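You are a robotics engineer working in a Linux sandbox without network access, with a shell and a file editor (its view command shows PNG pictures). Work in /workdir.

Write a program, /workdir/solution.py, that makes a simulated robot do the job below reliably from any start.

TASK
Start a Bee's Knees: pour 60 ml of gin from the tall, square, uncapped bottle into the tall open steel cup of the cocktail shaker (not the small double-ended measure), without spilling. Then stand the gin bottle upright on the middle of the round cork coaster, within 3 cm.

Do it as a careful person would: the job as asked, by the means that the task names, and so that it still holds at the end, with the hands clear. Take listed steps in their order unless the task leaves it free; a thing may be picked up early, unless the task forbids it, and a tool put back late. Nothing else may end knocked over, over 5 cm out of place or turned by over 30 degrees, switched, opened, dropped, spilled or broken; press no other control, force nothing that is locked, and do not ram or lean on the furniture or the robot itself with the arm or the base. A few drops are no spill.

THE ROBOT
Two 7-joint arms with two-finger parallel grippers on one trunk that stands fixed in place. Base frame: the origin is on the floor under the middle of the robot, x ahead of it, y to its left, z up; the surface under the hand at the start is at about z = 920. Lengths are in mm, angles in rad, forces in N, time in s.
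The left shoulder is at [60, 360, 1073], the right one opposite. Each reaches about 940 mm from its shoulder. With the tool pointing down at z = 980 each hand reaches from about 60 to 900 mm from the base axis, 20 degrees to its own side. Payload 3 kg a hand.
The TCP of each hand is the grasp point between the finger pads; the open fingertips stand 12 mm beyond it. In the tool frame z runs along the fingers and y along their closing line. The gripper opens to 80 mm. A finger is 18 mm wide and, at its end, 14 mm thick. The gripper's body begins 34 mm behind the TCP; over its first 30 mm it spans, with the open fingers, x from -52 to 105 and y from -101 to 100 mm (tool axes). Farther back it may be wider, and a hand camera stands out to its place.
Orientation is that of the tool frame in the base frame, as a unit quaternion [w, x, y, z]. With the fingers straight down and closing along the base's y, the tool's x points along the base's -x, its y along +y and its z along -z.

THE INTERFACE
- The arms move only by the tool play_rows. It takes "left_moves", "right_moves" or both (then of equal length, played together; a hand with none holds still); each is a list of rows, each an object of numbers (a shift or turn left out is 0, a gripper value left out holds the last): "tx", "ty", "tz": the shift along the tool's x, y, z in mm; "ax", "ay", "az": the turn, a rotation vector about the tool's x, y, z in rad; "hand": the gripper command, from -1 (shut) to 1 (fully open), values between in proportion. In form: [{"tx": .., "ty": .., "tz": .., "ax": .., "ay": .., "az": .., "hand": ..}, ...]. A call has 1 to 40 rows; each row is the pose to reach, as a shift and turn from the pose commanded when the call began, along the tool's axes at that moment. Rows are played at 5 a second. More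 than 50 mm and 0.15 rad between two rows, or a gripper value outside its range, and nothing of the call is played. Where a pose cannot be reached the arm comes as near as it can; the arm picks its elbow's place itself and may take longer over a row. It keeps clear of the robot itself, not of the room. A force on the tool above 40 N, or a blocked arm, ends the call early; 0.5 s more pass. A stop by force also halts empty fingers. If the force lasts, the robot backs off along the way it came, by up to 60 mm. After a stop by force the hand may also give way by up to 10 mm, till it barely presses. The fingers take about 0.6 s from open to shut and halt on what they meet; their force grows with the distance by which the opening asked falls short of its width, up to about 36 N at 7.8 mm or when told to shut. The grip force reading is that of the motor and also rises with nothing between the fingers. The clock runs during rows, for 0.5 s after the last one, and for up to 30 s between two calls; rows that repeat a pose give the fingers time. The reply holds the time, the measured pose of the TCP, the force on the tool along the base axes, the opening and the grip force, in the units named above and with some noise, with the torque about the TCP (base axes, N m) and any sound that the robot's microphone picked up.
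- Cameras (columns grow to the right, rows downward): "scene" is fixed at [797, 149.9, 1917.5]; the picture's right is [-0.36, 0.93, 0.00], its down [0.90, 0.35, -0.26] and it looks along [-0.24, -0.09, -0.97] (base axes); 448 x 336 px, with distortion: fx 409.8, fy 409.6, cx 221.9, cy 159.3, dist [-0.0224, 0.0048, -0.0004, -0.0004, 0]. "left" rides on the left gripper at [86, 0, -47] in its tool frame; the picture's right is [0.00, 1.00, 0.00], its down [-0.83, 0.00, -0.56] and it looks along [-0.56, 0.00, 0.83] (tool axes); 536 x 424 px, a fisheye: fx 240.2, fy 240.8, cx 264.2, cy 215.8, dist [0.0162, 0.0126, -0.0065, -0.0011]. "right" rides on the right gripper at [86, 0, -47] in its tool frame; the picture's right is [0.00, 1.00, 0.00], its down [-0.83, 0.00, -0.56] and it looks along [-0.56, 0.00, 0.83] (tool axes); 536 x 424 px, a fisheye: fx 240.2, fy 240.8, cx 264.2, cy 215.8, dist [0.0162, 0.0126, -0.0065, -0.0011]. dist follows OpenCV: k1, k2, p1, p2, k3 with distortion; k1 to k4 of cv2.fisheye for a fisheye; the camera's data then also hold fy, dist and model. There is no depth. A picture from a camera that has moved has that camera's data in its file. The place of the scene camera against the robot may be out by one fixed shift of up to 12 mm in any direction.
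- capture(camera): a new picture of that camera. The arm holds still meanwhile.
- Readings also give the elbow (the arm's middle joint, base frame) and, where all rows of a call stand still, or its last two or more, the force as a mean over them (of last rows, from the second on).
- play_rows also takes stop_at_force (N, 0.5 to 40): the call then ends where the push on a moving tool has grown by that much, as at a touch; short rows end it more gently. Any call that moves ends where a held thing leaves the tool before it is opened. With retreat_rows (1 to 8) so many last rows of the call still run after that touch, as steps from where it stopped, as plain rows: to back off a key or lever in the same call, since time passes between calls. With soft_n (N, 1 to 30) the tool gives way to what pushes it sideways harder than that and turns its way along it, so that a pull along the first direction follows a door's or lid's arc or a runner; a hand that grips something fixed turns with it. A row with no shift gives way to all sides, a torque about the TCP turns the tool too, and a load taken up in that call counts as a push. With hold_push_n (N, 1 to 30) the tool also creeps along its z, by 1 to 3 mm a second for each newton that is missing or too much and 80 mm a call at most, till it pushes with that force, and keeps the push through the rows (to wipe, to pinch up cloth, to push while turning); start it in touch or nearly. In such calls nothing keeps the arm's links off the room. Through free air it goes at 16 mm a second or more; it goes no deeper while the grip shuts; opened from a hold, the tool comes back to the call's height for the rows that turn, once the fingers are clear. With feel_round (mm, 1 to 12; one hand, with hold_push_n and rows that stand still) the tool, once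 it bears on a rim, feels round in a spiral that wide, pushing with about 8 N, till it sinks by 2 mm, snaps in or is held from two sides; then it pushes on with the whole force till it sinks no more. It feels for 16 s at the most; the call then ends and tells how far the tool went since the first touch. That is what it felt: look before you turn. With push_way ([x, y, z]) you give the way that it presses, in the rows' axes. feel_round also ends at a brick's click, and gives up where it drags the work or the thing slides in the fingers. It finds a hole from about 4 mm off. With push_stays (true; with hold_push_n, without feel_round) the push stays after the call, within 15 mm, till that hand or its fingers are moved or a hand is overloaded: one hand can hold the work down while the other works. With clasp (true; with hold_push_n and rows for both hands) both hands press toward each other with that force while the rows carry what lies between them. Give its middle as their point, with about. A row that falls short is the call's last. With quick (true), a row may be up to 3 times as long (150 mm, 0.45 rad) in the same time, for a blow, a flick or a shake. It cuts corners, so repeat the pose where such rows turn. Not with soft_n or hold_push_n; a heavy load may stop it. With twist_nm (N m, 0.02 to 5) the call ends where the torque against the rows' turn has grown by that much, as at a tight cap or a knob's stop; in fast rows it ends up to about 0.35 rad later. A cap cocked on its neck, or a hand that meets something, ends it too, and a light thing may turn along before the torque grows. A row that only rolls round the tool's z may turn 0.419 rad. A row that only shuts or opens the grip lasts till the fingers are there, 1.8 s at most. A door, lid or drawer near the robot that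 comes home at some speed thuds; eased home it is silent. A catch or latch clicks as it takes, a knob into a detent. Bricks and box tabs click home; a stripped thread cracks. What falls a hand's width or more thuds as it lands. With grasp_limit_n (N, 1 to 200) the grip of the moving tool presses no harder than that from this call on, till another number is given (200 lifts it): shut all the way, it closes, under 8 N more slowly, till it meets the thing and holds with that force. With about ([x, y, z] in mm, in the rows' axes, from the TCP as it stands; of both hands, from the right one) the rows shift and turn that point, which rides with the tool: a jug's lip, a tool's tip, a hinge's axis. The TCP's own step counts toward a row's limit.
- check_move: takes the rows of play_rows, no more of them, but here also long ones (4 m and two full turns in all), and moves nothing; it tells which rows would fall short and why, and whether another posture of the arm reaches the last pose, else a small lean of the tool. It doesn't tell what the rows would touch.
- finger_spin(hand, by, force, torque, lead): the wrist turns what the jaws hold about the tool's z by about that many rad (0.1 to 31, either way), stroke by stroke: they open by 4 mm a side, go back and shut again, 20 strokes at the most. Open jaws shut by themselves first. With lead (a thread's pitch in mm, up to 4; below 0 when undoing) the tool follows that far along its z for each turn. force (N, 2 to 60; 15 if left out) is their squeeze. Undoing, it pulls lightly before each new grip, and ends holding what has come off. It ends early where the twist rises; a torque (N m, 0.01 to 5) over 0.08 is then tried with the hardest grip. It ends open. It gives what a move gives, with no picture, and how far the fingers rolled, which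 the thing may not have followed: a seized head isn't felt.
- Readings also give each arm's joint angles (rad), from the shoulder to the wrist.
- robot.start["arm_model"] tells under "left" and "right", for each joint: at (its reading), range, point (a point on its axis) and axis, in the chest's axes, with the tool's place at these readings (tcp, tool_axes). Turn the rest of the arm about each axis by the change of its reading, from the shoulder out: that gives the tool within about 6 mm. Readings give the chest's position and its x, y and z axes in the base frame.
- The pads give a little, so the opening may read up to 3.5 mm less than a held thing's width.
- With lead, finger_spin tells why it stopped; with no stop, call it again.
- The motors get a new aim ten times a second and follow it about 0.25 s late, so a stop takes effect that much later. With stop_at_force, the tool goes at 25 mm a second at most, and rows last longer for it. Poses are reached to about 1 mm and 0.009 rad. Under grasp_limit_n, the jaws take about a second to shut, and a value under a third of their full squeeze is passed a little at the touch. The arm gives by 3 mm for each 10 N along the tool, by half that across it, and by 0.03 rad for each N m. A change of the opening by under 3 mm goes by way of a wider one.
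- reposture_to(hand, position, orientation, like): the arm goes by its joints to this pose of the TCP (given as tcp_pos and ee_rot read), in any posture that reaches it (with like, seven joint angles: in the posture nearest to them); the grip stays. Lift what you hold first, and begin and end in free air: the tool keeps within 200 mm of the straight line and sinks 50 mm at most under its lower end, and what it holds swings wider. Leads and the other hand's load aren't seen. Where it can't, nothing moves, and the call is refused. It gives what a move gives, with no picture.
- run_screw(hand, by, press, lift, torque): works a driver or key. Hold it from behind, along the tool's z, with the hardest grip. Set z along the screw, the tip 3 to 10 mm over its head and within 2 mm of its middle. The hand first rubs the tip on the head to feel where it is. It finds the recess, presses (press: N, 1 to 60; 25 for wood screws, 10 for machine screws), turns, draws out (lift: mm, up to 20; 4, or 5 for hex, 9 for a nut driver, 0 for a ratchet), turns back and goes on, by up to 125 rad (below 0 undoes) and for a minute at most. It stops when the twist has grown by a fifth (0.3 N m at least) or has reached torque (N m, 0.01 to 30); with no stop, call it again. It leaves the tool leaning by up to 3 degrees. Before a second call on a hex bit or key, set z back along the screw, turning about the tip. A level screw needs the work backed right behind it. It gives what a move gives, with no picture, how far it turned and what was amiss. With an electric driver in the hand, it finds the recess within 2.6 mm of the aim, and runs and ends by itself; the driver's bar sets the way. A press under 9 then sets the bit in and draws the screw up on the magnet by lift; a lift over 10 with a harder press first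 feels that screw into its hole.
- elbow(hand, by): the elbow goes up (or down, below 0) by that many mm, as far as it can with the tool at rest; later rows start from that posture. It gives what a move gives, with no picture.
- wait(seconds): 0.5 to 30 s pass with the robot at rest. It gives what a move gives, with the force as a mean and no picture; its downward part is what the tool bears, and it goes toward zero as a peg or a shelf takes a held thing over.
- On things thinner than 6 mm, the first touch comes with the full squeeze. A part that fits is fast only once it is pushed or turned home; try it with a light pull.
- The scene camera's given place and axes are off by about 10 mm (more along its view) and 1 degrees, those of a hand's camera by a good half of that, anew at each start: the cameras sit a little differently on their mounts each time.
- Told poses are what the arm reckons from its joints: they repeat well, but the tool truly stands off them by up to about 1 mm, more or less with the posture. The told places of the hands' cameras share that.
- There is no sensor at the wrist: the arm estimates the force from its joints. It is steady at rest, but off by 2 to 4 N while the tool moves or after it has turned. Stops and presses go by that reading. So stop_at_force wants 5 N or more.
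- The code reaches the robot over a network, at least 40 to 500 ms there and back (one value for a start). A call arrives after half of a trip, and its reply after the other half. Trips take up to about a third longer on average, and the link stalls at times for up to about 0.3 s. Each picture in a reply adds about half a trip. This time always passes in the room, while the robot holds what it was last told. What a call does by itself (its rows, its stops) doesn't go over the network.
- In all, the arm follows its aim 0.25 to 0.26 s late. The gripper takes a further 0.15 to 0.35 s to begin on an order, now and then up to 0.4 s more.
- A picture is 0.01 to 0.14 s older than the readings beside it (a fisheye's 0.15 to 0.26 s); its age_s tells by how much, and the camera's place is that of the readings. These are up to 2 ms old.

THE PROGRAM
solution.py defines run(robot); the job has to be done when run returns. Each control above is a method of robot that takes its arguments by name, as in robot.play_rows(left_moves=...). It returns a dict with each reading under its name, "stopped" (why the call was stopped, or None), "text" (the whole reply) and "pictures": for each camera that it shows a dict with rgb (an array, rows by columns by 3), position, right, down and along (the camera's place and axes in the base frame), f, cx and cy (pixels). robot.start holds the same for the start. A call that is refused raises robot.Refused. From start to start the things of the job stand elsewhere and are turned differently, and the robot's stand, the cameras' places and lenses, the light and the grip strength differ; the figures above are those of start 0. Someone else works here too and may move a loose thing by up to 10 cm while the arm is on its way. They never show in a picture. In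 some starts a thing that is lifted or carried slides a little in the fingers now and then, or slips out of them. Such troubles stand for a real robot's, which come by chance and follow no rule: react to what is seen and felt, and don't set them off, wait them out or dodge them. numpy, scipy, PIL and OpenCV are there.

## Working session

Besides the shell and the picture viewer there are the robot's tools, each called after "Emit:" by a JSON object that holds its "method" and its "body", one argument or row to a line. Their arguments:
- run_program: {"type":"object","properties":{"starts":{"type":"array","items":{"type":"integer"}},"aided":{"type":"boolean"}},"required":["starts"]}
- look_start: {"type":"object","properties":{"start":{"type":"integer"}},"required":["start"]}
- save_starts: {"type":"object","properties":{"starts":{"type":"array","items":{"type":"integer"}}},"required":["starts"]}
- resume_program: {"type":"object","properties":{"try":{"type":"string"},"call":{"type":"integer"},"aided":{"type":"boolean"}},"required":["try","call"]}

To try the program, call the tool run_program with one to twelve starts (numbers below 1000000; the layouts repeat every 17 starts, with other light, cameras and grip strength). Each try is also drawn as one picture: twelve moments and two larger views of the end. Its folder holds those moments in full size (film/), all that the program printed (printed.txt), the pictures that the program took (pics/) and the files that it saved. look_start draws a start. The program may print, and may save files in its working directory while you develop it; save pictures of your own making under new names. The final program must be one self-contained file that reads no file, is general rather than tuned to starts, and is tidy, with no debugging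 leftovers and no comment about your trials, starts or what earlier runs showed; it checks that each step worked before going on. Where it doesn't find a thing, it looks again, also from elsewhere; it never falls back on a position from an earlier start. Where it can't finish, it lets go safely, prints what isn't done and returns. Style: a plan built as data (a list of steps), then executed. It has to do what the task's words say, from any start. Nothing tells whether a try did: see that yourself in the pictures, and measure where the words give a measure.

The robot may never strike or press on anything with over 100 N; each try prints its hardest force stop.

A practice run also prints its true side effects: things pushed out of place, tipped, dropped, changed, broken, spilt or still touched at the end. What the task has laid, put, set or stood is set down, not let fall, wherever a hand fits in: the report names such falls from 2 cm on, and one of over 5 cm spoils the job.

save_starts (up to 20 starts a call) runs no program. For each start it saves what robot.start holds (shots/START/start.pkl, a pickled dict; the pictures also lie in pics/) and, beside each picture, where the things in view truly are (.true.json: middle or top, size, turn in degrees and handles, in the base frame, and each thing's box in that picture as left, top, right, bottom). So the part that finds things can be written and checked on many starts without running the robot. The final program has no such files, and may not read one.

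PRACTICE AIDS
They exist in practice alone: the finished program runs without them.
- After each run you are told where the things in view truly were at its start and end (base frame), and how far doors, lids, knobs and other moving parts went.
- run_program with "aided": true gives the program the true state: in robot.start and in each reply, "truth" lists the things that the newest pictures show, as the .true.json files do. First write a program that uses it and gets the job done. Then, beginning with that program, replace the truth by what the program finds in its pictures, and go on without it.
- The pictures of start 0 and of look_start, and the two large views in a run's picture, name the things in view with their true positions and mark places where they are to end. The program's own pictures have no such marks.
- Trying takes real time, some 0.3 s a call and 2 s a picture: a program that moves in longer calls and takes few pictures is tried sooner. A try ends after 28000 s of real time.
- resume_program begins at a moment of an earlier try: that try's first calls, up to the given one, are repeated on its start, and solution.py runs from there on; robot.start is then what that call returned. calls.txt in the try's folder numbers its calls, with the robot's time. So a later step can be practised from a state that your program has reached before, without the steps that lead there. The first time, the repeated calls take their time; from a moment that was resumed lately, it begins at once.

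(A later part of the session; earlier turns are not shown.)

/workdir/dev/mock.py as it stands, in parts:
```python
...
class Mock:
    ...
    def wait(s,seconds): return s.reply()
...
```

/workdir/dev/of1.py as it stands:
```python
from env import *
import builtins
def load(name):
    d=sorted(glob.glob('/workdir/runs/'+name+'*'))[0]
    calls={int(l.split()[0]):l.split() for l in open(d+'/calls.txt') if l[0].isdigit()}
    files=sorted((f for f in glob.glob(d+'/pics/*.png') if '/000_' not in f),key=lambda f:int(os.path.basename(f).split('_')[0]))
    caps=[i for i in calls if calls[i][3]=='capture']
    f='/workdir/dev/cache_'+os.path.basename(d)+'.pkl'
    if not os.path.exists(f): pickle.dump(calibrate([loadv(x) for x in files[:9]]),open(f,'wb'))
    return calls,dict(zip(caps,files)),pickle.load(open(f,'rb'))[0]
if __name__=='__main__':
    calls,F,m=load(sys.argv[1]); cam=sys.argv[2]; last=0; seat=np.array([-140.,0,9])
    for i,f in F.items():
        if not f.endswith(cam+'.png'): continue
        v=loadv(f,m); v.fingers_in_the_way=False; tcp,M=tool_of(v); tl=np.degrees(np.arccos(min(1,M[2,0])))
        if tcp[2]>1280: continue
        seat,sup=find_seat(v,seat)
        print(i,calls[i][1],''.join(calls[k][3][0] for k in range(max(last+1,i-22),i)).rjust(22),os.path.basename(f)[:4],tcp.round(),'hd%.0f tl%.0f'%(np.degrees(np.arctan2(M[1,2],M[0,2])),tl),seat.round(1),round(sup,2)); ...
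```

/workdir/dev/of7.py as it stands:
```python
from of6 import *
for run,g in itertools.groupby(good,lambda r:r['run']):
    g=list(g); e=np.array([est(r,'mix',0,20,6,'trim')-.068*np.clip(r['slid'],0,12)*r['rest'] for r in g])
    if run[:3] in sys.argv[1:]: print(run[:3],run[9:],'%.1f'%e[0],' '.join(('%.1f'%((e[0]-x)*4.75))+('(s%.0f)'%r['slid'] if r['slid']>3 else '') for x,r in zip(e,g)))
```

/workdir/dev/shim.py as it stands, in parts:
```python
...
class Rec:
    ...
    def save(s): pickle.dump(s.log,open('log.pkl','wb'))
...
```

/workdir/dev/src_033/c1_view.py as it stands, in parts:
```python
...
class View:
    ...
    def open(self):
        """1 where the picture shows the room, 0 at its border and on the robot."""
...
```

View /workdir/runs/033_start640031/film.png

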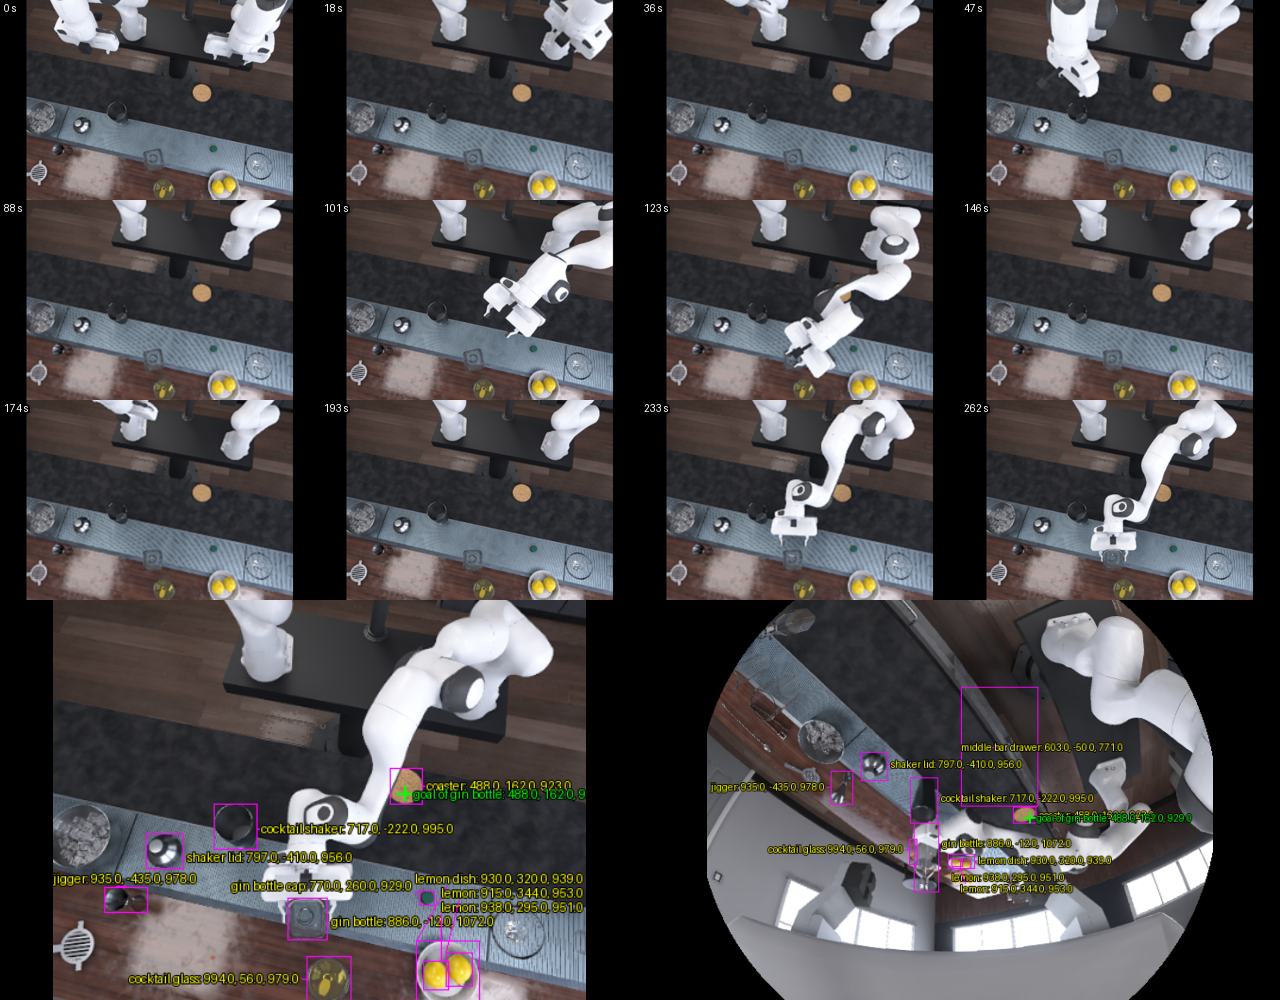

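```bash
cd /workdir; ls src; sed -n 1130,1802p solution.py
```

```text
a_head.py
b_arm.py
c1_view.py
c2_shape.py
c3_find.py
c4_held.py
d_hand.py
e_job.py
        self.robot = robot
        self.readings = dict(robot.start)

    def call(self, control, **arguments):
        try:
            reply = getattr(self.robot, control)(**arguments)
        except self.robot.Refused as refusal:
            raise Trouble(f"{control} was refused: {refusal}") from refusal
        self.readings.update(reply)
        return reply

    def picture(self, camera):
        return self.call("capture", camera=camera)["pictures"][camera]


class Hand:
    """One arm with its gripper."""

    def __init__(self, link, name):
        self.link, self.name = link, name
        self.loaded = False
        self.model = ArmModel(link.readings["arm_model"][name],
                              np.array(link.readings["chest position"]))

    def reading(self, key):
        return np.array(self.link.readings[f"{self.name}_{key}"])

    @property
    def q(self):
        return self.reading("joint angles")

    @property
    def tcp(self):
        return self.reading("tcp_pos")

    @property
    def tool(self):
        return Rotation.from_quat(np.roll(self.reading("ee_rot"), -1)).as_matrix()

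    @property
    def heading(self):
        return np.arctan2(self.tool[1, 2], self.tool[0, 2])

    def balls(self):
        return self.model.balls(self.q[None], self.loaded)

    def row(self, tcp, tool):
        change = np.r_[(tcp - self.tcp) @ self.tool, rotvec_of(self.tool.T @ tool)]
        return dict(zip(ROW_KEYS, change.tolist()))

    def play(self, rows, **options):
        """Plays the rows and tells why they were stopped, if they were."""
        return self.link.call("play_rows", **{f"{self.name}_moves": rows}, **options)["stopped"]

    def slide(self, tcp, tool=None, step=25.0, **options):
        """Moves the tool straight to a pose and tells why it was stopped, if it was."""
        twist = np.zeros(3) if tool is None else rotvec_of(self.tool.T @ tool)
        count = int(min(39, max(norm(tcp - self.tcp) / step, norm(twist) / (0.004 * step)))) + 1
        return self.play([self.row(self.tcp + share * (tcp - self.tcp),
                                   self.tool @ turn(share * twist))
                          for share in np.arange(1, count + 1) / count], **options)

    def move(self, tcp, tool=None, **options):
        """A slide that has to arrive."""
        self.reach(tcp, partial(self.slide, tcp, tool), options)

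    def move_along(self, tcps, tool, **options):
        def onward(**options):
            ahead = tcps[norm(tcps - self.tcp).argmin():]
            return self.play([self.row(tcp, tool) for tcp in ahead], **options)

        self.reach(tcps[-1], onward, options)

    def reach(self, tcp, onward, options):
        """Goes onward to a place. A jolt stops a guarded move once; an obstacle does so again."""
        stopped = onward(**options)
        for _ in range(3 if "stop_at_force" in options else 0):
            stopped_at = self.tcp
            stopped = stopped and onward(**options)
            if norm(self.tcp - stopped_at) < 5:
                break
        self.check_arrival(tcp, stopped)

    def check_arrival(self, tcp, stopped):
        if stopped or norm(self.tcp - tcp) > 12:
            raise Trouble(f"the {self.name} hand did not arrive: {stopped or 'out of reach'}")

    def take_posture(self, q, halvings=2):
        """Goes to a posture by the joints, in two halves if the whole way is refused."""
        tcp, tool = self.model.pose(q)
        try:
            reply = self.link.call(
                "reposture_to", hand=self.name, position=tcp.tolist(), like=q.tolist(),
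                orientation=np.roll(Rotation.from_matrix(tool).as_quat(), 1).tolist())
        except Trouble:
            if not halvings:
                raise
            for part in ((self.q + q) / 2, q):
                self.take_posture(part, halvings - 1)
        else:
            self.check_arrival(tcp, reply["stopped"])

    def follow(self, path):
        """Goes along postures, in stretches that are short and nearly straight."""
        here = 0
        while here < len(path) - 1:
            end = here + 1
            while end + 1 < len(path):
                stretch = path[here:end + 2]
                bow = np.abs(stretch - np.linspace(stretch[0], stretch[-1], len(stretch))).max()
                if bow > 0.04 or np.abs(stretch[-1] - stretch[0]).max() > 1.0:
                    break
                end += 1
            self.take_posture(path[end])
            here = end

    def grip(self, command):
        self.play([{"hand": command}] * 3)

    def rest(self, seconds):
        """Waits, and gives the load that the tool bears, in N."""
        self.link.call("wait", seconds=seconds)
        return -self.reading("mean force")[2]


# ---------------------------------------------------------------- measuring out

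class Gauge:
    """Counts the poured gin by the bottle's level, and learns the tilt at which it runs."""

    FLOW = 2.0              # ml for each row and each degree past that tilt
    RUNS_ON = 0.7           # rows for which the gin runs while the bottle tips and comes back
    ML_PER_DEGREE = 55.0    # that leave the bottle while that tilt grows by a degree

    def __init__(self):
        self.poured, self.onset = 0.0, 80.55
        self.level = None
        self.tipped = False     # since the last reading
        self.portion = None     # the degrees and rows of that tip, if the bottle followed them

    @property
    def done(self):
        return self.poured > WANTED_ML - 2.0

    def likely_levels(self):
        if self.level is None:
            return np.array(LEVELS)
        return self.level + np.array([-17, 2] if self.tipped else [-6, 4])

    def _past_onset(self, amount, rows):
        return ((self.poured + amount / 2) / self.ML_PER_DEGREE
                + amount / (rows + self.RUNS_ON) / self.FLOW)

    def next_portion(self):
        """The tilt in degrees and the rows to stay there, for a good half of what is missing."""
        amount = 1.0 + 0.58 * (WANTED_ML - self.poured)
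        rows = int(np.clip(1 + amount / 5, 2, 6))
        degrees = self.onset + self._past_onset(amount, rows)
        if degrees > 89:
            raise Trouble("no gin is seen to leave the bottle")
        self.tipped, self.portion = True, (degrees, rows)
        return self.portion

    def note(self, level):
        if self.tipped:
            amount = (self.level - level) * ML_PER_MM
            if self.portion:
                degrees, rows = self.portion
                onset = degrees - self._past_onset(max(0, amount), rows)
                self.onset += min(0.5 * (onset - self.onset), 0.5)
            self.poured += amount
        self.level, self.tipped = level, False


# ---------------------------------------------------------------- the job

CAMERAS = ("left", "right", "scene")
PARK = np.array([-0.43, -0.23, -0.21, 1.17, 0.24, 2.18, -1.46])
LOOKS = np.array([[0.06, -0.14, 0.19, 1.33, 0.31, 2.32, 0.67],
                  [0.08, 0.07, 0.25, 1.16, -0.19, 1.98, -1.22],
                  [0.02, 0.37, 0.39, 1.0, -0.35, 1.22, -2.77]])
WHOLE_COUNTER = (750.0, 0.0, 520.0, COUNTER_Z + BOTTLE_HEIGHT)
FACES = np.arange(4) * np.pi / 2
READY_TILT = 76.0       # degrees, at which no gin runs yet
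SPIN_COST, REGRIP_COST = 3.0, 10.0
WELL_CENTRED = 20.0
PRIED_WIDTH = 75.45     # of the fingers when the bottle's weight has twisted them apart
LEAN_PER_MM = 0.0018    # by which the bottle's foot swings toward the palm as it slides
LEAST_LOAD = 6.0        # N that the hand bears when the bottle is off the counter


class Job:
    """The steps of the plan and what they know."""

    def __init__(self, robot):
        self.link = Link(robot)
        self.hands = [Hand(self.link, name) for name in ("left", "right")]
        self.hand = self.hands[0]           # the one that works
        self.mounts, self.bare_spots = {}, None
        self.bar = None
        self.seat = None                    # of the held bottle's foot, in the tool frame
        self.low = False                    # whether the empty hand is down by the bottle
        self.gauge = Gauge()
        self.done = False

    # ---- looking

    def view(self, camera):
        balls = []
        for hand in self.hands:
            middles, radii = hand.balls()
            balls += list(zip(middles[0], radii))[FIRST_BOTTLE_BALL * (hand.name == camera):]
        return View(camera, self.link.picture(camera), self.mounts.get(camera, AS_TOLD), balls)

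    def glance(self, cameras=CAMERAS):
        self.hand.rest(0.5)
        return [self.view(camera) for camera in cameras]

    def close_view(self):
        """What the working hand's camera shows, the held bottle included."""
        self.hand.rest(0.7)
        return View(self.hand.name, self.link.picture(self.hand.name), self.mounts[self.hand.name],
                    fingers_in_the_way=False)

    def look_round(self, hand):
        """Views of the counter by an empty hand, from somewhat other places each time."""
        views = []
        for q in LOOKS + RANDOM.uniform(-0.08, 0.08, LOOKS.shape):
            if self.planner(hand).gap(q[None], False)[0] > 45:
                self.travel(hand, q)
                views += self.glance([hand.name])
        self.travel(hand, PARK)
        return views

    def see_bottle(self, cameras=CAMERAS):
        """Makes sure that the bottle still stands where it stood, and gives the views."""
        views = self.glance(cameras)
        pose, support = climb(partial(bottle_support, views, floor=self.bar.floor, sigma=1.5),
                              self.bar.bottle, (1, 1, 0), 1)
        if support > 0.08 and norm(pose - self.bar.bottle) < 7:
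            return views
        if cameras is CAMERAS:
            raise Trouble("the bottle is no longer where it stood")
        return self.see_bottle()

    def has_moved(self, kind):
        """Looks whether a thing has left its place, and notes the new one if so."""
        old, views = self.bar.places[kind], self.glance()
        if kind.is_at(views, old):
            return False
        place, support = kind.search(views + self.look_round(self.other(self.hand)), old)
        if support < kind.least:
            self.bar.clutter.append(np.add(kind.post(old), [0, 0, 100, 0]))
            raise Trouble(f"the {kind.name} is no longer seen")
        self.bar.places[kind] = place
        return norm(place - old) > 8

    def see_seat(self, most_slide=0.0, view=None):
        """Finds how the bottle sits in the fingers, and tells whether that will do."""
        width = self.hand.reading("width")
        if width < 60:
            raise Trouble("the bottle is not in the fingers")
        seat, support = find_seat(view or self.close_view(), self.seat)
        if support > 0.12:
            self.seat = seat
        return support > 0.12 and width < PRIED_WIDTH and self.slid < most_slide

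    @property
    def slid(self):
        return -self.seat[0] - GRIP_HEIGHT

    @property
    def foot(self):
        """The held bottle's foot in the tool frame, with the lean that a slide gives it."""
        swing = GRIP_HEIGHT * LEAN_PER_MM * max(self.slid, 0)
        return np.r_[self.seat[:2], max(self.seat[2] - swing, 5)]

    @property
    def foot_height(self):
        return self.hand.tcp[2] + self.seat[0] - COUNTER_Z

    # ---- choosing

    def other(self, hand):
        return self.hands[hand is self.hands[0]]

    def planner(self, hand):
        if self.bar is None:
            return Planner(hand.model, self.other(hand).balls(), [WHOLE_COUNTER])
        return Planner(hand.model, self.other(hand).balls(), self.bar.clutter, self.bar.places[CUP])

    def legs_ahead(self, planner):
        """The stations that the bottle has yet to visit."""
        pours = [] if self.gauge.done else [planner.pours(self.bar.can_stand)]
        return pours + [planner.stands(self.bar.places[COASTER], COASTER_HEIGHT)]

    def grips(self, headings):
        """Each hand's best ways to take the bottle at such headings: cost, hand, station."""
        for hand in self.hands:
            planner = self.planner(hand)
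            legs = [planner.stands(self.bar.bottle, self.bar.floor, headings),
                    *self.legs_ahead(planner)]
            for part, extra in ((legs, 0), (legs[:-1], REGRIP_COST)):
                stations, cost = planner.chain(part)
                if stations:
                    yield cost + extra, hand, stations[0]

    def next_station(self):
        """Where the held bottle goes next, or None if this grip does not get it there."""
        planner = self.planner(self.hand)
        for _ in range(3):
            legs = [Stations.only(self.hand.q), *self.legs_ahead(planner)]
            (whole, cost), (first, first_cost) = planner.chain(legs), planner.chain(legs[:2])
            stations = whole if cost < first_cost + REGRIP_COST else first
            if stations:
                return stations[1]
        return None

    def resting_station(self):
        """Where to stand the held bottle so that a new grip gets it to the coaster."""
        spots = self.hand.tcp[:2] + lattice(*[np.arange(-300, 301, 75)] * 2)
        spots = [spot for spot in spots[np.argsort(norm(spots - self.hand.tcp[:2]))]
                 if self.bar.can_stand(spot)]
        own, choices = self.planner(self.hand), []
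        for hand in self.hands:
            planner = Planner(hand.model, self.other(hand).model.balls(PARK[None], False),
                              self.bar.clutter, self.bar.places[CUP])
            ends = planner.stands(self.bar.places[COASTER], COASTER_HEIGHT)
            for spot in spots[:14]:
                onward, cost = planner.chain([planner.stands(spot, 0), ends])
                headings = onward[0].heading + FACES if onward else ALL_HEADINGS
                stations, own_cost = own.chain([Stations.only(self.hand.q),
                                                own.stands(spot, 0, headings)])
                if stations:
                    choices.append((own_cost + min(cost, 100), stations[1]))
        if not choices:
            raise Trouble("there is no free place to stand the bottle")
        return min(choices, key=lambda choice: choice[0])[1]

    # ---- handling

    def travel(self, hand, goal):
        """Takes an empty hand to a posture, over anywhere the bottle may have been put."""
        posts = [] if self.bar is None or self.hand.loaded else [
            (*self.bar.bottle[:2], 150.0, COUNTER_Z + BOTTLE_HEIGHT)]
        path = self.planner(hand).travel(hand.q, goal, posts)
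        if path is None and posts:
            path = self.planner(hand).travel(hand.q, goal, bottle_posts(self.bar.bottle))
        if path is None:
            raise Trouble(f"the {hand.name} arm has no free way")
        hand.follow(path)

    def approach(self, station):
        """Brings the open hand down in front of the bottle, looking at it on the way."""
        self.travel(self.hand, station.hover)
        views = self.see_bottle()
        back, tool = self.hand.model.pose(station.back)
        self.low = True
        for tcps in np.array_split(arc(back, self.hand.tcp)[-2::-1], 2):
            self.hand.move_along(tcps, tool, stop_at_force=10)
            views += self.see_bottle([self.hand.name])
        self.bar.bottle = refine_bottle(self.bar.views + views, self.bar.bottle, self.bar.floor)

    def grasp(self, heading):
        """Shuts the fingers on the bottle's body and lifts it a little, till it sits well."""
        hand, tool = self.hand, level_tool(heading)
        for _ in range(3):
            tcp = over(self.bar.bottle, self.bar.floor + GRIP_HEIGHT) - GRIP_SHORT * way(heading)
            hand.move(tcp, tool, step=4, stop_at_force=20)     # the pads may rub on the glass
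            hand.grip(-1)
            hand.loaded, self.seat = True, np.array([-GRIP_HEIGHT, 0, GRIP_SHORT])
            hand.move(tcp + 18 * UP, tool, step=4)
            if self.see_seat(most_slide=7):
                return
            self.set_down(self.bar.floor)
        raise Trouble("the bottle does not sit well in the fingers")

    def touch_down(self, floor):
        """Lowers the held bottle till it touches what is under it.

        A slide in the fingers stops the hand too, so an early touch has to be felt more often.
        """
        hand, stops = self.hand, []
        for _ in range(10):
            clearance = self.foot_height - floor
            touches = sum(stop < clearance + 1.5 for stop in stops)
            if touches >= (2 if clearance < 3 else 4) or clearance < -25:
                break
            drop, step = (clearance - 14, 5) if clearance > 25 else (max(clearance, 0) + 6, 2)
            if hand.slide(hand.tcp - drop * UP, level_tool(hand.heading), step, stop_at_force=6):
                stops.append(self.foot_height - floor)
        if not stops:
            raise Trouble("nothing is felt under the bottle")
        self.bar.bottle = np.r_[(hand.tcp + hand.tool @ self.foot)[:2], hand.heading]

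    def set_down(self, floor):
        self.touch_down(floor)
        self.hand.grip(1)
        self.hand.loaded = False
        self.hand.slide(self.hand.tcp - 10 * way(self.hand.heading), step=5)

    def rise(self, lift, on_the_way=None):
        """Raises the hand to this much over the height at which it grips."""
        hand = self.hand
        tool, rise = hand.tool, COUNTER_Z + GRIP_HEIGHT + lift - hand.tcp[2]
        if rise > 10:
            tcps = arc(hand.tcp, hand.model.raised(hand.tcp, tool, rise))[1:]
            if on_the_way:
                hand.move_along(tcps[:4], tool)
                on_the_way()
            hand.move_along(tcps, tool)

    def check_hold(self):
        if self.hand.rest(0.5) < LEAST_LOAD or not self.see_seat(most_slide=35):
            raise Trouble("the bottle has slipped")

    def carry_onward(self, kind):
        """Carries the bottle over its station at a thing, wherever that now is, and gives it."""
        for _ in range(3):
            self.rise(CARRY_LIFT, on_the_way=self.check_hold)
            station = self.next_station()
            if station is None:
                raise Trouble(f"this grip does not get the bottle to the {kind.name}")
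            self.carry_over(station)
            if not self.has_moved(kind):
                return station
        raise Trouble(f"the {kind.name} does not stay in place")

    def carry_over(self, station):
        path = self.planner(self.hand).carry(self.hand.q, station.lifted)
        if path is None:
            raise Trouble("there is no way to carry the bottle")
        self.hand.follow(path)

    def sink(self, station, clearance):
        """Brings the bottle's foot down to this much over its place at the station."""
        self.see_seat()
        tcp, tool = self.hand.model.pose(station.at)
        tcp = tcp + tool @ ([clearance - GRIP_HEIGHT, 0, GRIP_SHORT] - self.foot)
        self.hand.move_along(arc(tcp, self.hand.tcp)[-2::-1], tool, stop_at_force=10)

    def withdraw(self):
        """Takes the open hand back from the bottle, up and away."""
        hand = self.hand
        if self.low:
            ahead = (self.bar.bottle[:2] - hand.tcp[:2]) @ way(hand.heading)[:2]
            if ahead < STAND_OFF - 10:
                hand.slide(hand.tcp - (STAND_OFF + 5 - ahead) * way(hand.heading), step=8)
            self.rise(HOVER_LIFT)
            self.low = False
        self.travel(hand, PARK)

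    def go_to_cup(self):
        station = self.carry_onward(CUP)
        self.sink(station, 0)
        return station

    def roll_to(self, station, degrees, upright=None):
        """Tilts the bottle toward the cup by the wrist alone."""
        roll = station.roll * np.radians(degrees) * self.planner(self.hand).wrist_roll()
        self.hand.take_posture((station.at if upright is None else upright) + roll)

    def read_level(self, station):
        """Rests the bottle beside the cup and notes the gin's level; tells whether that worked."""
        firmness = np.clip(1.6 * self.hand.reading("grip_force") - 25, 8, 14)
        if not self.see_seat(most_slide=firmness):
            if not station.can_rest:
                raise Trouble("the bottle has slid in the fingers")
            self.set_down(0)
            self.grasp(station.heading)
        if station.can_rest:
            self.touch_down(0)
        views = [self.close_view()]
        self.see_seat(view=views[0])
        seat_error = self.foot_height if station.can_rest else 0.0
        self.roll_to(station, 0)
        if self.hand.rest(0.5) < LEAST_LOAD:
            return False
        for degrees in (15, 30):
            self.roll_to(station, degrees)
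            views.append(self.close_view())
        self.roll_to(station, 0)
        bounds = self.gauge.likely_levels() - seat_error
        level = find_level(views, self.seat, *bounds)
        if level is None or self.has_slid(station, views[-1], seat_error):
            return False
        level = find_level(views, seat_by_level(views, self.seat, level), *bounds) or level
        on_its_edge = BOTTLE_HALF * LEAN_PER_MM * np.clip(self.slid + seat_error, 0, 12)
        self.gauge.note(level + seat_error - on_its_edge * station.can_rest)
        return True

    def has_slid(self, station, view, seat_error):
        """Whether the view shows the bottle lower in the fingers, and a touch bears that out."""
        slide = self.seat[0] - find_seat(view, self.seat)[0][0]
        if slide > 0.8 and station.can_rest:
            self.touch_down(0)
            slide = self.foot_height - seat_error
            self.roll_to(station, 0)
        return slide > 1.0

    def tip(self, station):
        """Pours one portion."""
        tcp = pour_place(self.bar.places[CUP], station.heading, station.roll,
                         -self.seat[0], self.seat[2])
        q, reached = self.hand.model.solve(station.at[None], tcp[None],
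                                           level_tool(station.heading)[None])
        if not reached[0]:
            raise Trouble("the place to pour from is out of reach")
        self.roll_to(station, READY_TILT, q[0])
        self.hand.rest(2.0)     # till the gin has stopped sloshing
        degrees, rows = self.gauge.next_portion()
        rest = float(station.roll * np.radians(degrees - READY_TILT))
        stopped = self.hand.play([{"az": share * rest}
                                  for share in (0.5, *[1] * rows, 0.4, -0.2, -0.6)])
        if self.hand.reading("width") > PRIED_WIDTH:
            self.gauge.portion = None
        self.roll_to(station, 0)
        if stopped:
            raise Trouble(f"the pour was stopped: {stopped}")

    def let_go(self):
        """Stands a held bottle on free counter and clears the hand."""
        hand = self.hand
        if hand.loaded and hand.reading("width") > 10:
            hand.move(hand.tcp, level_tool(hand.heading))
            foot = (hand.tcp + hand.tool @ self.foot)[:2]
            if (norm(foot - self.bar.bottle[:2]) > 25
                    or not self.planner(hand).can_leave(hand.q, hand.heading, foot)):
                self.carry_aside()
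            self.set_down(0)
        hand.grip(1)
        hand.loaded = False
        self.withdraw()

    def carry_aside(self):
        self.rise(CARRY_LIFT)
        station = self.resting_station()
        self.carry_over(station)
        self.sink(station, 18)

    # ---- the steps

    def survey(self):
        for hand in self.hands:
            self.travel(hand, PARK)
        views = [view for hand in self.hands for view in self.look_round(hand)] + self.glance()
        if self.bar:
            self.bar.views.clear()
        if not self.mounts:
            self.mounts, self.bare_spots = calibrate(views)
            for view in views:
                view.remount(self.mounts[view.camera])
        self.bar = Bar(views, self.bare_spots)
        self.done = self.gauge.done and self.bar.off_coaster < WELL_CENTRED

    def spin_bottle(self):
        bar, choices = self.bar, []
        as_it_stands = min([np.inf] + [grip[0] for grip in self.grips(bar.bottle[2] + FACES)])
        if as_it_stands < SPIN_COST:
            return
        for (cost, _, grip), hand in itertools.product(self.grips(ALL_HEADINGS), self.hands):
            spin = (grip.heading - bar.bottle[2] + np.pi / 4) % (np.pi / 2) - np.pi / 4
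            ways = self.planner(hand).spins(bar.bottle, bar.floor, spin)
            if len(ways) and cost + SPIN_COST + ways.cost[0] < as_it_stands:
                choices.append((cost + ways.cost[0], hand, ways[0], spin))
        if not choices:
            return
        _, self.hand, station, spin = min(choices, key=lambda choice: choice[0])
        self.approach(station)
        hand, tcp = self.hand, over(bar.bottle, bar.floor + NECK_HEIGHT)
        tool = hand.model.pose(station.at)[1]
        hand.move(tcp, tool, step=5, stop_at_force=10)
        hand.grip(-1)
        if not 22 < hand.reading("width") < 34:
            raise Trouble("the fingers missed the bottle's neck")
        hand.move(tcp + 7 * UP, tool, step=2)
        hand.move(tcp + 7 * UP, turn(spin * UP) @ tool, step=10)
        hand.slide(tcp, step=2, stop_at_force=10)
        self.let_go()
        self.survey()

    def take_bottle(self):
        grips = list(self.grips(self.bar.bottle[2] + FACES))
        if not grips:
            raise Trouble("no hand can take the bottle as it stands")
        _, self.hand, station = min(grips, key=lambda grip: grip[0])
        face = station.heading - self.bar.bottle[2]
        self.approach(station)
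        heading = self.bar.bottle[2] + face
        self.hand.move(over(self.bar.bottle, self.bar.floor + GRIP_HEIGHT)
                       - STAND_OFF * way(heading), level_tool(heading), step=5)
        self.grasp(heading)

    def pour(self):
        if self.gauge.done:
            return
        station = self.go_to_cup()
        for _ in range(24):
            if not self.read_level(station):
                continue
            if self.gauge.done:
                return
            if CUP_RIM.is_at([self.close_view()], self.bar.places[CUP]) or not self.has_moved(CUP):
                self.tip(station)
            else:
                station = self.go_to_cup()
        raise Trouble("the amount could not be measured out")

    def change_grip(self):
        self.rise(CARRY_LIFT, on_the_way=self.check_hold)
        if self.next_station() is None:
            self.carry_aside()
            self.set_down(0)
            self.withdraw()
            self.survey()
            self.take_bottle()

    def stand_on_coaster(self):
        for _ in range(3):
            self.sink(self.carry_onward(COASTER), 18)
            place, support = COASTER.search(self.glance(), self.bar.places[COASTER])
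            if support < 1.5 * COASTER.least or norm(place - self.bar.places[COASTER]) < 15:
                self.set_down(COASTER_HEIGHT)
                self.withdraw()
                return
            self.bar.places[COASTER] = place
        raise Trouble("the coaster does not stay in place")

    def inspect(self):
        views = self.see_bottle()
        place, support = COASTER.search(views, self.bar.places[COASTER])
        if support < COASTER.least or norm(place - self.bar.bottle[:2]) > WELL_CENTRED:
            raise Trouble("the coaster is not seen under the bottle")


PLAN = [
    ("look over the bar", Job.survey),
    ("turn the bottle if no hand can take it well", Job.spin_bottle),
    ("take the bottle", Job.take_bottle),
    ("pour the gin into the shaker's cup", Job.pour),
    ("change the grip if the coaster needs another", Job.change_grip),
    ("stand the bottle on the coaster", Job.stand_on_coaster),
    ("see that it stands there", Job.inspect),
]
RETREAT = [("put the bottle down and clear the hand", Job.let_go)]
ATTEMPTS = 10


def execute(plan, job):
    """Runs the steps in turn, and tells whether all of them worked."""
    for name, step in plan:
        try:
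            step(job)
        except Trouble as trouble:
            print(f"Could not {name}: {trouble}.")
            return False
        if job.done:
            break
    return True


def run(robot):
    job = Job(robot)
    for _ in range(ATTEMPTS):
        if execute(PLAN, job):
            verdict = "Not done as asked" if job.gauge.poured > 1.1 * WANTED_ML else "Done"
            print(f"{verdict}: {job.gauge.poured:.0f} ml are poured, and the bottle stands "
                  f"{job.bar.off_coaster:.0f} mm from the coaster's middle.")
            return
        if not any(execute(RETREAT, job) for _ in range(3)):
            break
    print(f"Not done: {job.gauge.poured:.0f} of {WANTED_ML:.0f} ml are poured, "
          "and the bottle was not seen to stand on the coaster.")
```

```bash
cd /workdir/runs/033_start640031; ls pics | tail -24; for f in $(ls pics/*left.json | tail -5); do echo $f; python -c "
import json,sys
d=json.load(open('$f'));print({k:d[k] for k in ('position','along','right')})"; done; ls /workdir/dev; cat /workdir/dev/td2.py; cat /workdir/dev/final.sh
```

```text
110_right.json
110_right.png
115_right.json
115_right.png
120_right.json
120_right.png
124_left.json
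124_left.png
125_right.json
125_right.png
126_scene.json
126_scene.png
132_left.json
132_left.png
133_right.json
133_right.png
134_scene.json
134_scene.png
137_left.json
137_left.png
141_left.json
141_left.png
148_left.json
148_left.png
pics/124_left.json
{'position': [315.4, 624.5, 1517.7], 'along': [0.43, -0.6095, -0.666], 'right': [0.8234, 0.5673, 0.0126]}
pics/132_left.json
{'position': [680.6, 33.1, 1376.4], 'along': [0.8088, 0.1619, -0.5653], 'right': [0.1983, -0.9802, 0.0031]}
pics/137_left.json
{'position': [748.3, -20.1, 1260.7], 'along': [0.8094, 0.1592, -0.5652], 'right': [0.1899, -0.9818, -0.0046]}
pics/141_left.json
{'position': [770.8, -36.7, 1145.6], 'along': [0.8152, 0.1557, -0.5578], 'right': [0.1898, -0.9818, 0.0033]}
pics/148_left.json
{'position': [836.6, -27.8, 1164.0], 'along': [0.8013, 0.1917, -0.5667], 'right': [0.2313, -0.9728, -0.002]}
a.txt
b.txt
base.py
cache_008_start35.pkl
cache_009_start34.pkl
cache_009_start36.pkl
cache_009_start37.pkl
cache_009_start38.pkl
cache_009_start39.pkl
cache_009_start40.pkl
cache_009_start41.pkl
cache_009_start42.pkl
cache_009_start43.pkl
cache_009_start44.pkl
cache_009_start45.pkl
cache_009_start46.pkl
cache_017_start102.pkl
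cache_017_start104.pkl
cache_017_start110.pkl
cache_017_start112.pkl
cache_017_start114.pkl
cache_017_start66.pkl
cache_019_start171.pkl
cache_019_start173.pkl
cache_019_start174.pkl
cache_019_start175.pkl
cache_019_start176.pkl
cache_019_start177.pkl
cache_019_start179.pkl
cache_019_start181.pkl
cache_019_start183.pkl
cache_019_start184.pkl
cache_019_start186.pkl
cache_020_start1020.pkl
cache_020_start1022.pkl
cache_020_start1023.pkl
cache_020_start1024.pkl
cache_020_start1025.pkl
cache_020_start1027.pkl
cache_020_start1028.pkl
cache_020_start1029.pkl
cache_020_start1030.pkl
cache_020_start1032.pkl
cache_020_start1035.pkl
cache_020_start1036.pkl
cache_021_start1020.pkl
cache_021_start1022.pkl
cache_021_start1023.pkl
cache_021_start51001.pkl
cache_021_start51006.pkl
cache_021_start51008.pkl
cache_021_start51010.pkl
cache_021_start51011.pkl
cache_021_start51012.pkl
cache_021_start51013.pkl
cache_021_start51014.pkl
cache_021_start51016.pkl
cache_022_start300001.pkl
cache_022_start300002.pkl
cache_022_start300003.pkl
cache_022_start300004.pkl
cache_022_start300005.pkl
cache_022_start300006.pkl
cache_022_start300007.pkl
cache_022_start300008.pkl
cache_022_start300009.pkl
cache_022_start300010.pkl
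cache_022_start300011.pkl
cache_022_start300012.pkl
cache_023_start300003.pkl
cache_023_start300008.pkl
cache_025_start412345.pkl
cache_025_start412346.pkl
cache_025_start412347.pkl
cache_025_start412348.pkl
cache_025_start412349.pkl
cache_025_start412350.pkl
cache_025_start412351.pkl
cache_025_start412352.pkl
cache_025_start412353.pkl
cache_025_start412354.pkl
cache_025_start412355.pkl
cache_025_start412356.pkl
cache_026_start7001.pkl
cache_026_start7002.pkl
cache_026_start7003.pkl
cache_026_start7004.pkl
cache_026_start7005.pkl
cache_026_start7006.pkl
cache_026_start7007.pkl
cache_026_start7008.pkl
cache_026_start7009.pkl
cache_026_start7010.pkl
cache_027_start820011.pkl
cache_027_start820012.pkl
cache_027_start820013.pkl
cache_027_start820014.pkl
cache_027_start820015.pkl
cache_027_start820016.pkl
cache_027_start820017.pkl
cache_027_start820018.pkl
cache_027_start820019.pkl
cache_027_start820020.pkl
cache_027_start820021.pkl
cache_027_start820022.pkl
cache_028_start820015.pkl
cache_028_start930002.pkl
cache_028_start930003.pkl
cache_028_start930004.pkl
cache_028_start930005.pkl
cache_028_start930006.pkl
cache_029_start930007.pkl
cache_029_start930008.pkl
cache_029_start930009.pkl
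cache_029_start930010.pkl
cache_029_start930011.pkl
cache_029_start930012.pkl
cache_029_start930013.pkl
cache_029_start930014.pkl
cache_029_start930015.pkl
cache_029_start930016.pkl
cache_029_start930017.pkl
cache_029_start930018.pkl
cache_030_start640010.pkl
cache_030_start640011.pkl
cache_030_start640012.pkl
cache_030_start640013.pkl
cache_030_start640014.pkl
cache_030_start640015.pkl
cache_030_start640016.pkl
cache_030_start640017.pkl
cache_030_start640018.pkl
cache_030_start640019.pkl
cache_030_start640020.pkl
cache_030_start640021.pkl
dbg.py
dbg10.py
dbg11.py
e1.py
e2.py
e3.py
e4.py
e5.py
e6.py
e7.py
e8.py
env.py
final.sh
final_022.py
final_027.py
final_028.py
final_030.py
final_033.py
flow.pkl
fp1.py
fp2.py
fp3.py
ft.py
ft2.py
ft3.py
ft4.py
ft5.py
gp.py
hand_before.txt
hg1.py
hg2.py
hg3.py
hg4.py
hg5.py
inhand.py
lg.py
lg2.py
lv.pkl
m1.txt
m2.txt
m_bottle.txt
m_coaster.txt
m_cup.txt
mem.py
mk.sh
mm.sh
mock.out
mock.py
mont.py
of1.py
of10.py
of11.py
of2.py
of3.py
of4.py
of5.py
of6.py
of7.py
of8.py
of9.py
old
p1.py
p10.py
p11.py
p12.py
p13.py
p14.py
p15.py
p2.py
p3.py
p4.py
p5.py
p6.py
p7.py
p8.py
p9.py
pr.py
pr2.py
pr3.py
prof.pkl
prof2.pkl
q10.py
q11.py
q9.py
reads_017.pkl
reads_019.pkl
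reads_020.pkl
reads_021.pkl
reads_022.pkl
reads_023.pkl
reads_024.pkl
reads_025.pkl
reads_026.pkl
reads_027.pkl
reads_028.pkl
reads_029.pkl
reads_030.pkl
rings.pkl
rings2.pkl
shift.py
shim.py
sim.py
sl.py
sl2.py
src_015
src_016
src_021
src_022
src_027
src_028
src_030
src_033
st1.py
stress.txt
stress2.txt
sv1.py
sv2.py
sv3.py
sv4.py
sv5.py
sv_0.pkl
sv_1.pkl
sw_0.pkl
sw_1.pkl
sx_0.pkl
sx_1.pkl
t1.py
t10.py
t11.py
t12.py
t13.py
t14.py
t15.py
t16.py
t17.py
t18.py
t19.py
t2.py
t20.py
t21.py
t22.py
t23.py
t24.py
t25.py
t26.py
t27.py
t28.py
t29.py
t3.py
t30.py
t31.py
t32.py
t33.py
t34.py
t35.py
t36.py
t37.py
t4.py
t5.py
t6.py
t7.py
t8.py
t9.py
td1.py
td2.py
tq.py
trip.py
u1.py
u2.py
u3.py
vis.py
wrap.py


def run(robot):
    job = Job(robot)
    job.hand = job.hands[1]; job.hand.loaded = True
    job.seat = np.array([-147.4, .2, 11.5]); job.bar = type("B", (), {})()
    print("start z", job.hand.tcp[2], job.hand.reading("force"), job.hand.reading("width"))
    play = job.hand.play
    def logged(rows, **k):
        r = play(rows, **k); print("z", job.hand.tcp[2], job.hand.reading("force"), job.hand.reading("width"), r and r[:110]); return r
    job.hand.play = logged
    job.touch_down(0)
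#!/bin/sh
cd /workdir; cat src/*.py | grep -v '# DEV$' > solution.py
python - <<'P'
import ast,re,collections
s=open('/workdir/solution.py').read(); t=ast.parse(s)
for i,l in enumerate(s.splitlines(),1):
    if len(l)>100 or l!=l.rstrip(): print('LONG',i,l)
    if 'print(' in l: print('print',i,l.strip()[:70])
words=collections.Counter(re.findall(r'[A-Za-z_]\w*',s))
for n in ast.walk(t):
    if isinstance(n,(ast.FunctionDef,ast.ClassDef)) and words[n.name]<2 and not n.name.startswith('__') : print('unused',n.name)
    if isinstance(n,ast.Name) and isinstance(n.ctx,ast.Store) and words[n.id]<2: print('unused',n.id)
    if isinstance(n,ast.alias) and words[n.asname or n.name]<2: print('unused import',n.name)
    if isinstance(n,ast.FunctionDef):
        st={m.id for m in ast.walk(n) if isinstance(m,ast.Name) and isinstance(m.ctx,ast.Store)}|{a.arg for a in n.args.args}
        ld={m.id for m in ast.walk(n) if isinstance(m,ast.Name) and isinstance(m.ctx,ast.Load)}
        if st-ld-{'_','self'}: print('unused local',n.name,st-ld-{'_'})
print(len(s.splitlines()),'lines')
P
```

```bash
cd /workdir/dev; (timeout 550 python of4.py 033 > of4_033.txt 2>&1; timeout 500 python of7.py 033 > of7_033.txt 2>&1) & sleep 1; echo started
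```

```text
started
```

```bash
cd /workdir/runs/033_start640031/pics; python -c "
from PIL import Image
ims=[Image.open(f).convert('RGB').resize((804,636)) for f in ('141_left.png','148_left.png')]
o=Image.new('RGB',(1608,636))
for i,m in enumerate(ims): o.paste(m,(804*i,0))
o.save('/workdir/dev/v.png')"
cd /workdir/dev; cat > td3.py <<'E'


def run(robot):
    s = robot.start
    print(s["text"])
E
cat td3.py > ../solution.py
```

```text
(no output)
```

View /workdir/dev/v.png

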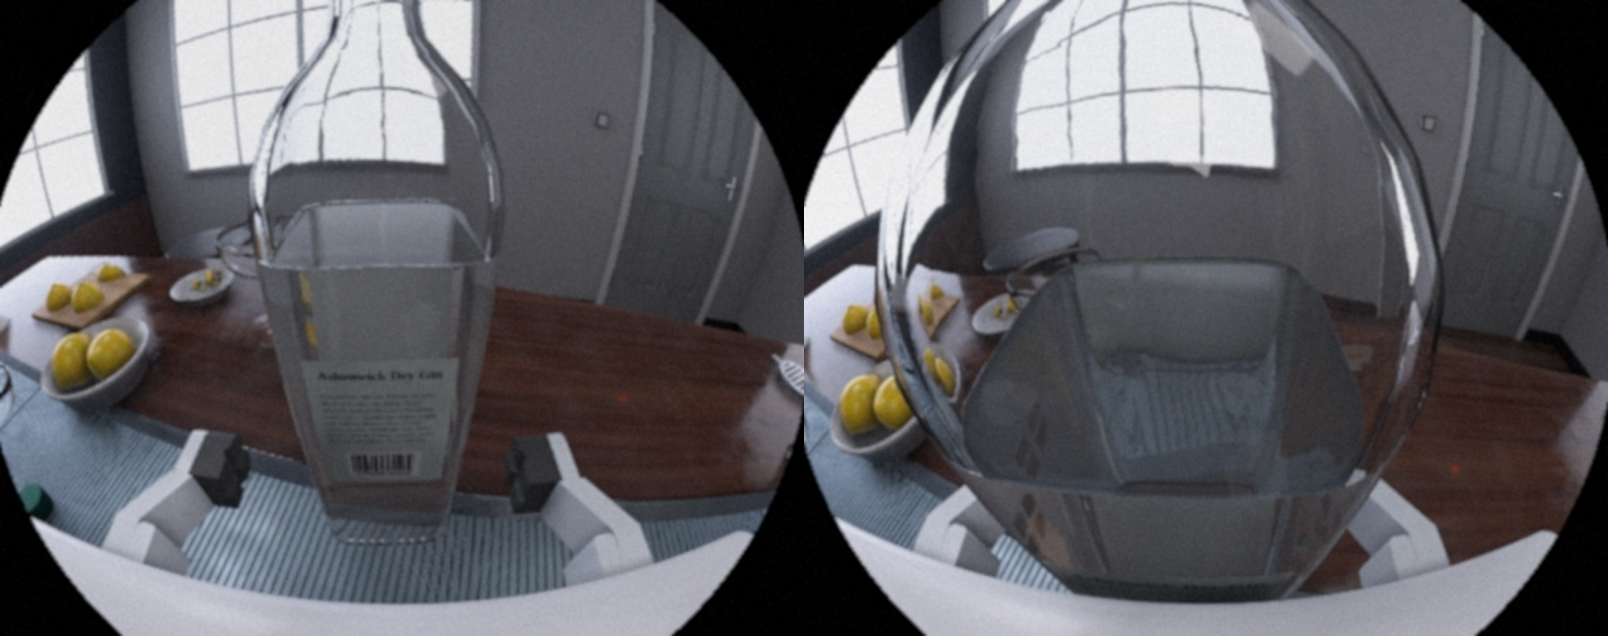

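Emit:
{"method": "resume_program", "body": {
  "try": "033_start640031",
  "call": 122,
  "aided": true
}}

```text
start 640031: the program ran to its end; ended at 246 s after 0 calls; force stops 0; side effects: gin bottle is still touched; picture: runs/034_start640031/film.png
truly, at the start (base frame, mm): gin bottle middle [888.0, -10.0, 1072.0], turned 113.0 degrees; cocktail shaker middle [717.0, -222.0, 995.0], turned 28.0 degrees; coaster middle [488.0, 162.0, 923.0], turned -137.0 degrees; shaker lid middle [797.0, -410.0, 956.0], turned 90.0 degrees
truly, at the end (base frame, mm): gin bottle middle [891.0, -14.0, 1090.0], turned 103.0 degrees; cocktail shaker middle [717.0, -222.0, 995.0], turned 28.0 degrees; coaster middle [488.0, 162.0, 923.0], turned -137.0 degrees; cocktail glass middle [994.0, 56.0, 979.0], turned 90.0 degrees; coupe glass middle [1065.0, 155.0, 979.0], turned 90.0 degrees; gin bottle cap middle [770.0, 260.0, 929.0], turned 90.0 degrees; lemon middle [938.0, 295.0, 951.0]; lemon dish middle [930.0, 320.0, 939.0], turned 90.0 degrees; lemon middle [915.0, 344.0, 953.0]; middle bar drawer middle [603.0, -50.0, 771.0], slid to 0.0 (shut 0.0, open 320.0); shaker lid middle [797.0, -410.0, 956.0], turned 90.0 degrees; garnish dish middle [1125.0, 310.0, 929.0], turned 90.0 degrees; jigger middle [935.0, -435.0, 978.0], turned 90.0 degrees
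truly, parts that move: middle bar drawer slides from 0 (shut) to 320 (open) mm: 0 at the start, 0 to 0 on the way, 0 at the end; empty swing-top bottle stopper turns from 0 (shut) to 180 (open) degrees: -0 at the start, -0 to -0 on the way, -0 at the end; empty swing-top bottle bail turns from 0 (shut) to 170 (open) degrees: -0 at the start, -0 to -0 on the way, -0 at the end; empty swing-top bottle lever turns from 0 (shut) to 135 (open) degrees: -0 at the start, -0 to -0 on the way, -0 at the end
time: 245.6
left_tcp_pos: [881.9, -16.1, 1077.8]
left_ee_rot: [-0.083, 0.704, 0.083, 0.7]
left_force: [1.5, 1.9, -14.1]
left_mean force: [1.11, 1.72, -14.09]
left_ft_torque: [0.1, 0.04, -0.18]
left_width: 74.8
left_grip_force: 41.3
left_joint angles: [0.768, 1.035, -0.503, 0.944, -1.555, 0.649, -1.04]
left_elbow: [309.9, 174.0, 1172.0]
right_tcp_pos: [371.4, -547.6, 1492.0]
right_ee_rot: [0.111, -0.46, 0.879, 0.053]
right_force: [0.7, 1.0, -0.9]
right_mean force: [0.72, 0.85, -0.96]
right_ft_torque: [-0.01, 0.25, 0.18]
right_width: 80.0
right_grip_force: 0.1
right_joint angles: [-0.419, -0.229, -0.218, 1.171, 0.241, 2.178, -1.456]
right_elbow: [59.1, -378.8, 1398.9]
chest position: [0.6, -0.1, 1073.0]
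chest axes: [[1.0, 0.0, -0.0004], [0.0, 1.0, 0.0], [0.0004, 0.0, 1.0]]
```

```bash
cd /workdir/dev; cat > td3.py <<'E'


def run(robot):
    s = robot.start
    print(s["text"][:900])
    print([ (t.get("name"), t.get("middle"), t.get("turn")) for t in s.get("truth", [])][:3] if isinstance(s.get("truth"), list) else s.get("truth"))
    r = robot.wait(seconds=1.0); print(r["text"][:500])
    for c in ("left", "right", "scene"):
        robot.capture(camera=c)
E
cat td3.py > ../solution.py; cat of4_033.txt of7_033.txt
```

```text
033 71
033 640022 184.9 0.0(s12) 21.8 39.9(s4) 54.3(s4) 57.2(s10) 61.3(s10)
033 640023 185.8 0.0 23.5(s9) 43.8(s13) 53.9 62.2(s7)
033 640024 185.4 0.0(s8) 15.4(s11) 20.1(s4) 31.3(s11) 29.4 37.0
033 640025 185.7 0.0 28.3 48.2 56.3 62.0
033 640026 186.1 0.0(s4) 20.6(s9) 22.6 52.2(s5) 59.8
033 640027 185.4 0.0 34.4 50.1 57.2 59.4
033 640028 186.3 0.0(s4) 29.3(s5) 47.6(s13) 54.2(s13) 59.9(s13)
033 640029 186.2 0.0 33.1 49.0 56.1 64.9(s8)
033 640030 185.8 0.0 19.9 38.1 53.8(s4) 56.5(s5) 60.2(s6)
033 640032 186.2 0.0 25.0(s8) 36.4(s10) 45.1 65.3
033 640033 184.9 0.0 11.9(s4) 21.4(s7) 28.2 47.3 56.3(s9) 55.0 56.4(s4)
```

Emit:
{"method": "resume_program", "body": {
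  "try": "033_start640031",
  "call": 124,
  "aided": true
}}

```text
start 640031: the program ran to its end; ended at 250 s after 4 calls; force stops 1, the hardest at 40 N; side effects: none; picture: runs/035_start640031/film.png
truly, at the start (base frame, mm): gin bottle middle [888.0, -10.0, 1072.0], turned 113.0 degrees; cocktail shaker middle [717.0, -222.0, 995.0], turned 28.0 degrees; coaster middle [488.0, 162.0, 923.0], turned -137.0 degrees; shaker lid middle [797.0, -410.0, 956.0], turned 90.0 degrees
truly, at the end (base frame, mm): gin bottle middle [886.0, -12.0, 1072.0], turned 104.0 degrees; cocktail shaker middle [717.0, -222.0, 995.0], turned 28.0 degrees; coaster middle [488.0, 162.0, 923.0], turned -137.0 degrees; cocktail glass middle [994.0, 56.0, 979.0], turned 90.0 degrees; coupe glass middle [1065.0, 155.0, 979.0], turned 90.0 degrees; gin bottle cap middle [770.0, 260.0, 929.0], turned 90.0 degrees; lemon middle [938.0, 295.0, 951.0]; lemon dish middle [930.0, 320.0, 939.0], turned 90.0 degrees; lemon middle [915.0, 344.0, 953.0]; shaker lid middle [797.0, -410.0, 956.0], turned 90.0 degrees; middle bar drawer middle [603.0, -50.0, 771.0], slid to 0.0 (shut 0.0, open 320.0); garnish dish middle [1125.0, 310.0, 929.0], turned 90.0 degrees; jigger middle [935.0, -435.0, 978.0], turned 90.0 degrees; lemon twist middle [1124.0, 317.0, 932.0], turned 90.0 degrees
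truly, parts that move: middle bar drawer slides from 0 (shut) to 320 (open) mm: 0 at the start, 0 to 0 on the way, 0 at the end
time: 247.6
left_tcp_pos: [879.4, -13.5, 1109.8]
left_ee_rot: [-0.082, 0.699, 0.083, 0.706]
left_force: [0.9, 0.6, 0.4]
left_ft_torque: [0.26, 0.09, 0.0]
left_width: 78.4
left_grip_force: 0.0
left_joint angles: [0.775, 0.984, -0.51, 0.967, -1.559, 0.642, -1.059]
left_elbow: [304.9, 177.0, 1188.1]
right_tcp_pos: [370.6, -547.6, 1492.2]
right_ee_rot: [0.111, -0.46, 0.879, 0.053]
right_force: [-0.4, 1.5, -1.4]
right_ft_torque: [0.02, 0.16, 0.05]
right_width: 80.0
right_grip_force: 0.0
right_joint angles: [-0.419, -0.229, -0.218, 1.171, 0.241, 2.178, -1.456]
right_elbow: [59.0, -378.9, 1398.9]
left joints allow a turn about the tool's z of: [2.443, -3.142]
chest position: [0.2, -0.1, 1073.0]
chest axes: [[1.0, 0.0, 0.0], [0.0, 1.0, 0.0], [0.0, 0.0, 1.0]]
stops so far: 1, the hardest at 40 N
stopped in row 3 (left hand): the force on the tool passed its limit at 40 N (the readings are from af
[('gin bottle', None, None), ('cocktail shaker', None, None), ('coaster', None, None)]
time: 249.3
left_tcp_pos: [878.9, -14.2, 1107.2]
left_ee_rot: [-0.082, 0.699, 0.083, 0.706]
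left_force: [1.0, 2.1, 0.4]
left_mean force: [0.54, 2.26, 0.55]
left_ft_torque: [0.3, 0.1, -0.02]
left_width: 77.6
left_grip_force: 0.1
left_joint angles: [0.777, 0.988, -0.511, 0.969, -1.56, 0.644, -1.052]
left_elbow: [304.9, 176.0, 1186.9]
right_tcp_pos: [370.7, -547.6, 1492.2]
right_ee_rot: [0.111, -0.46, 0.879, 0.053]
right_force: [-0.4, 1.4, -1.1]
right_mean force: [-0.33, 1.28, -1.04]
right_ft_torqu
```

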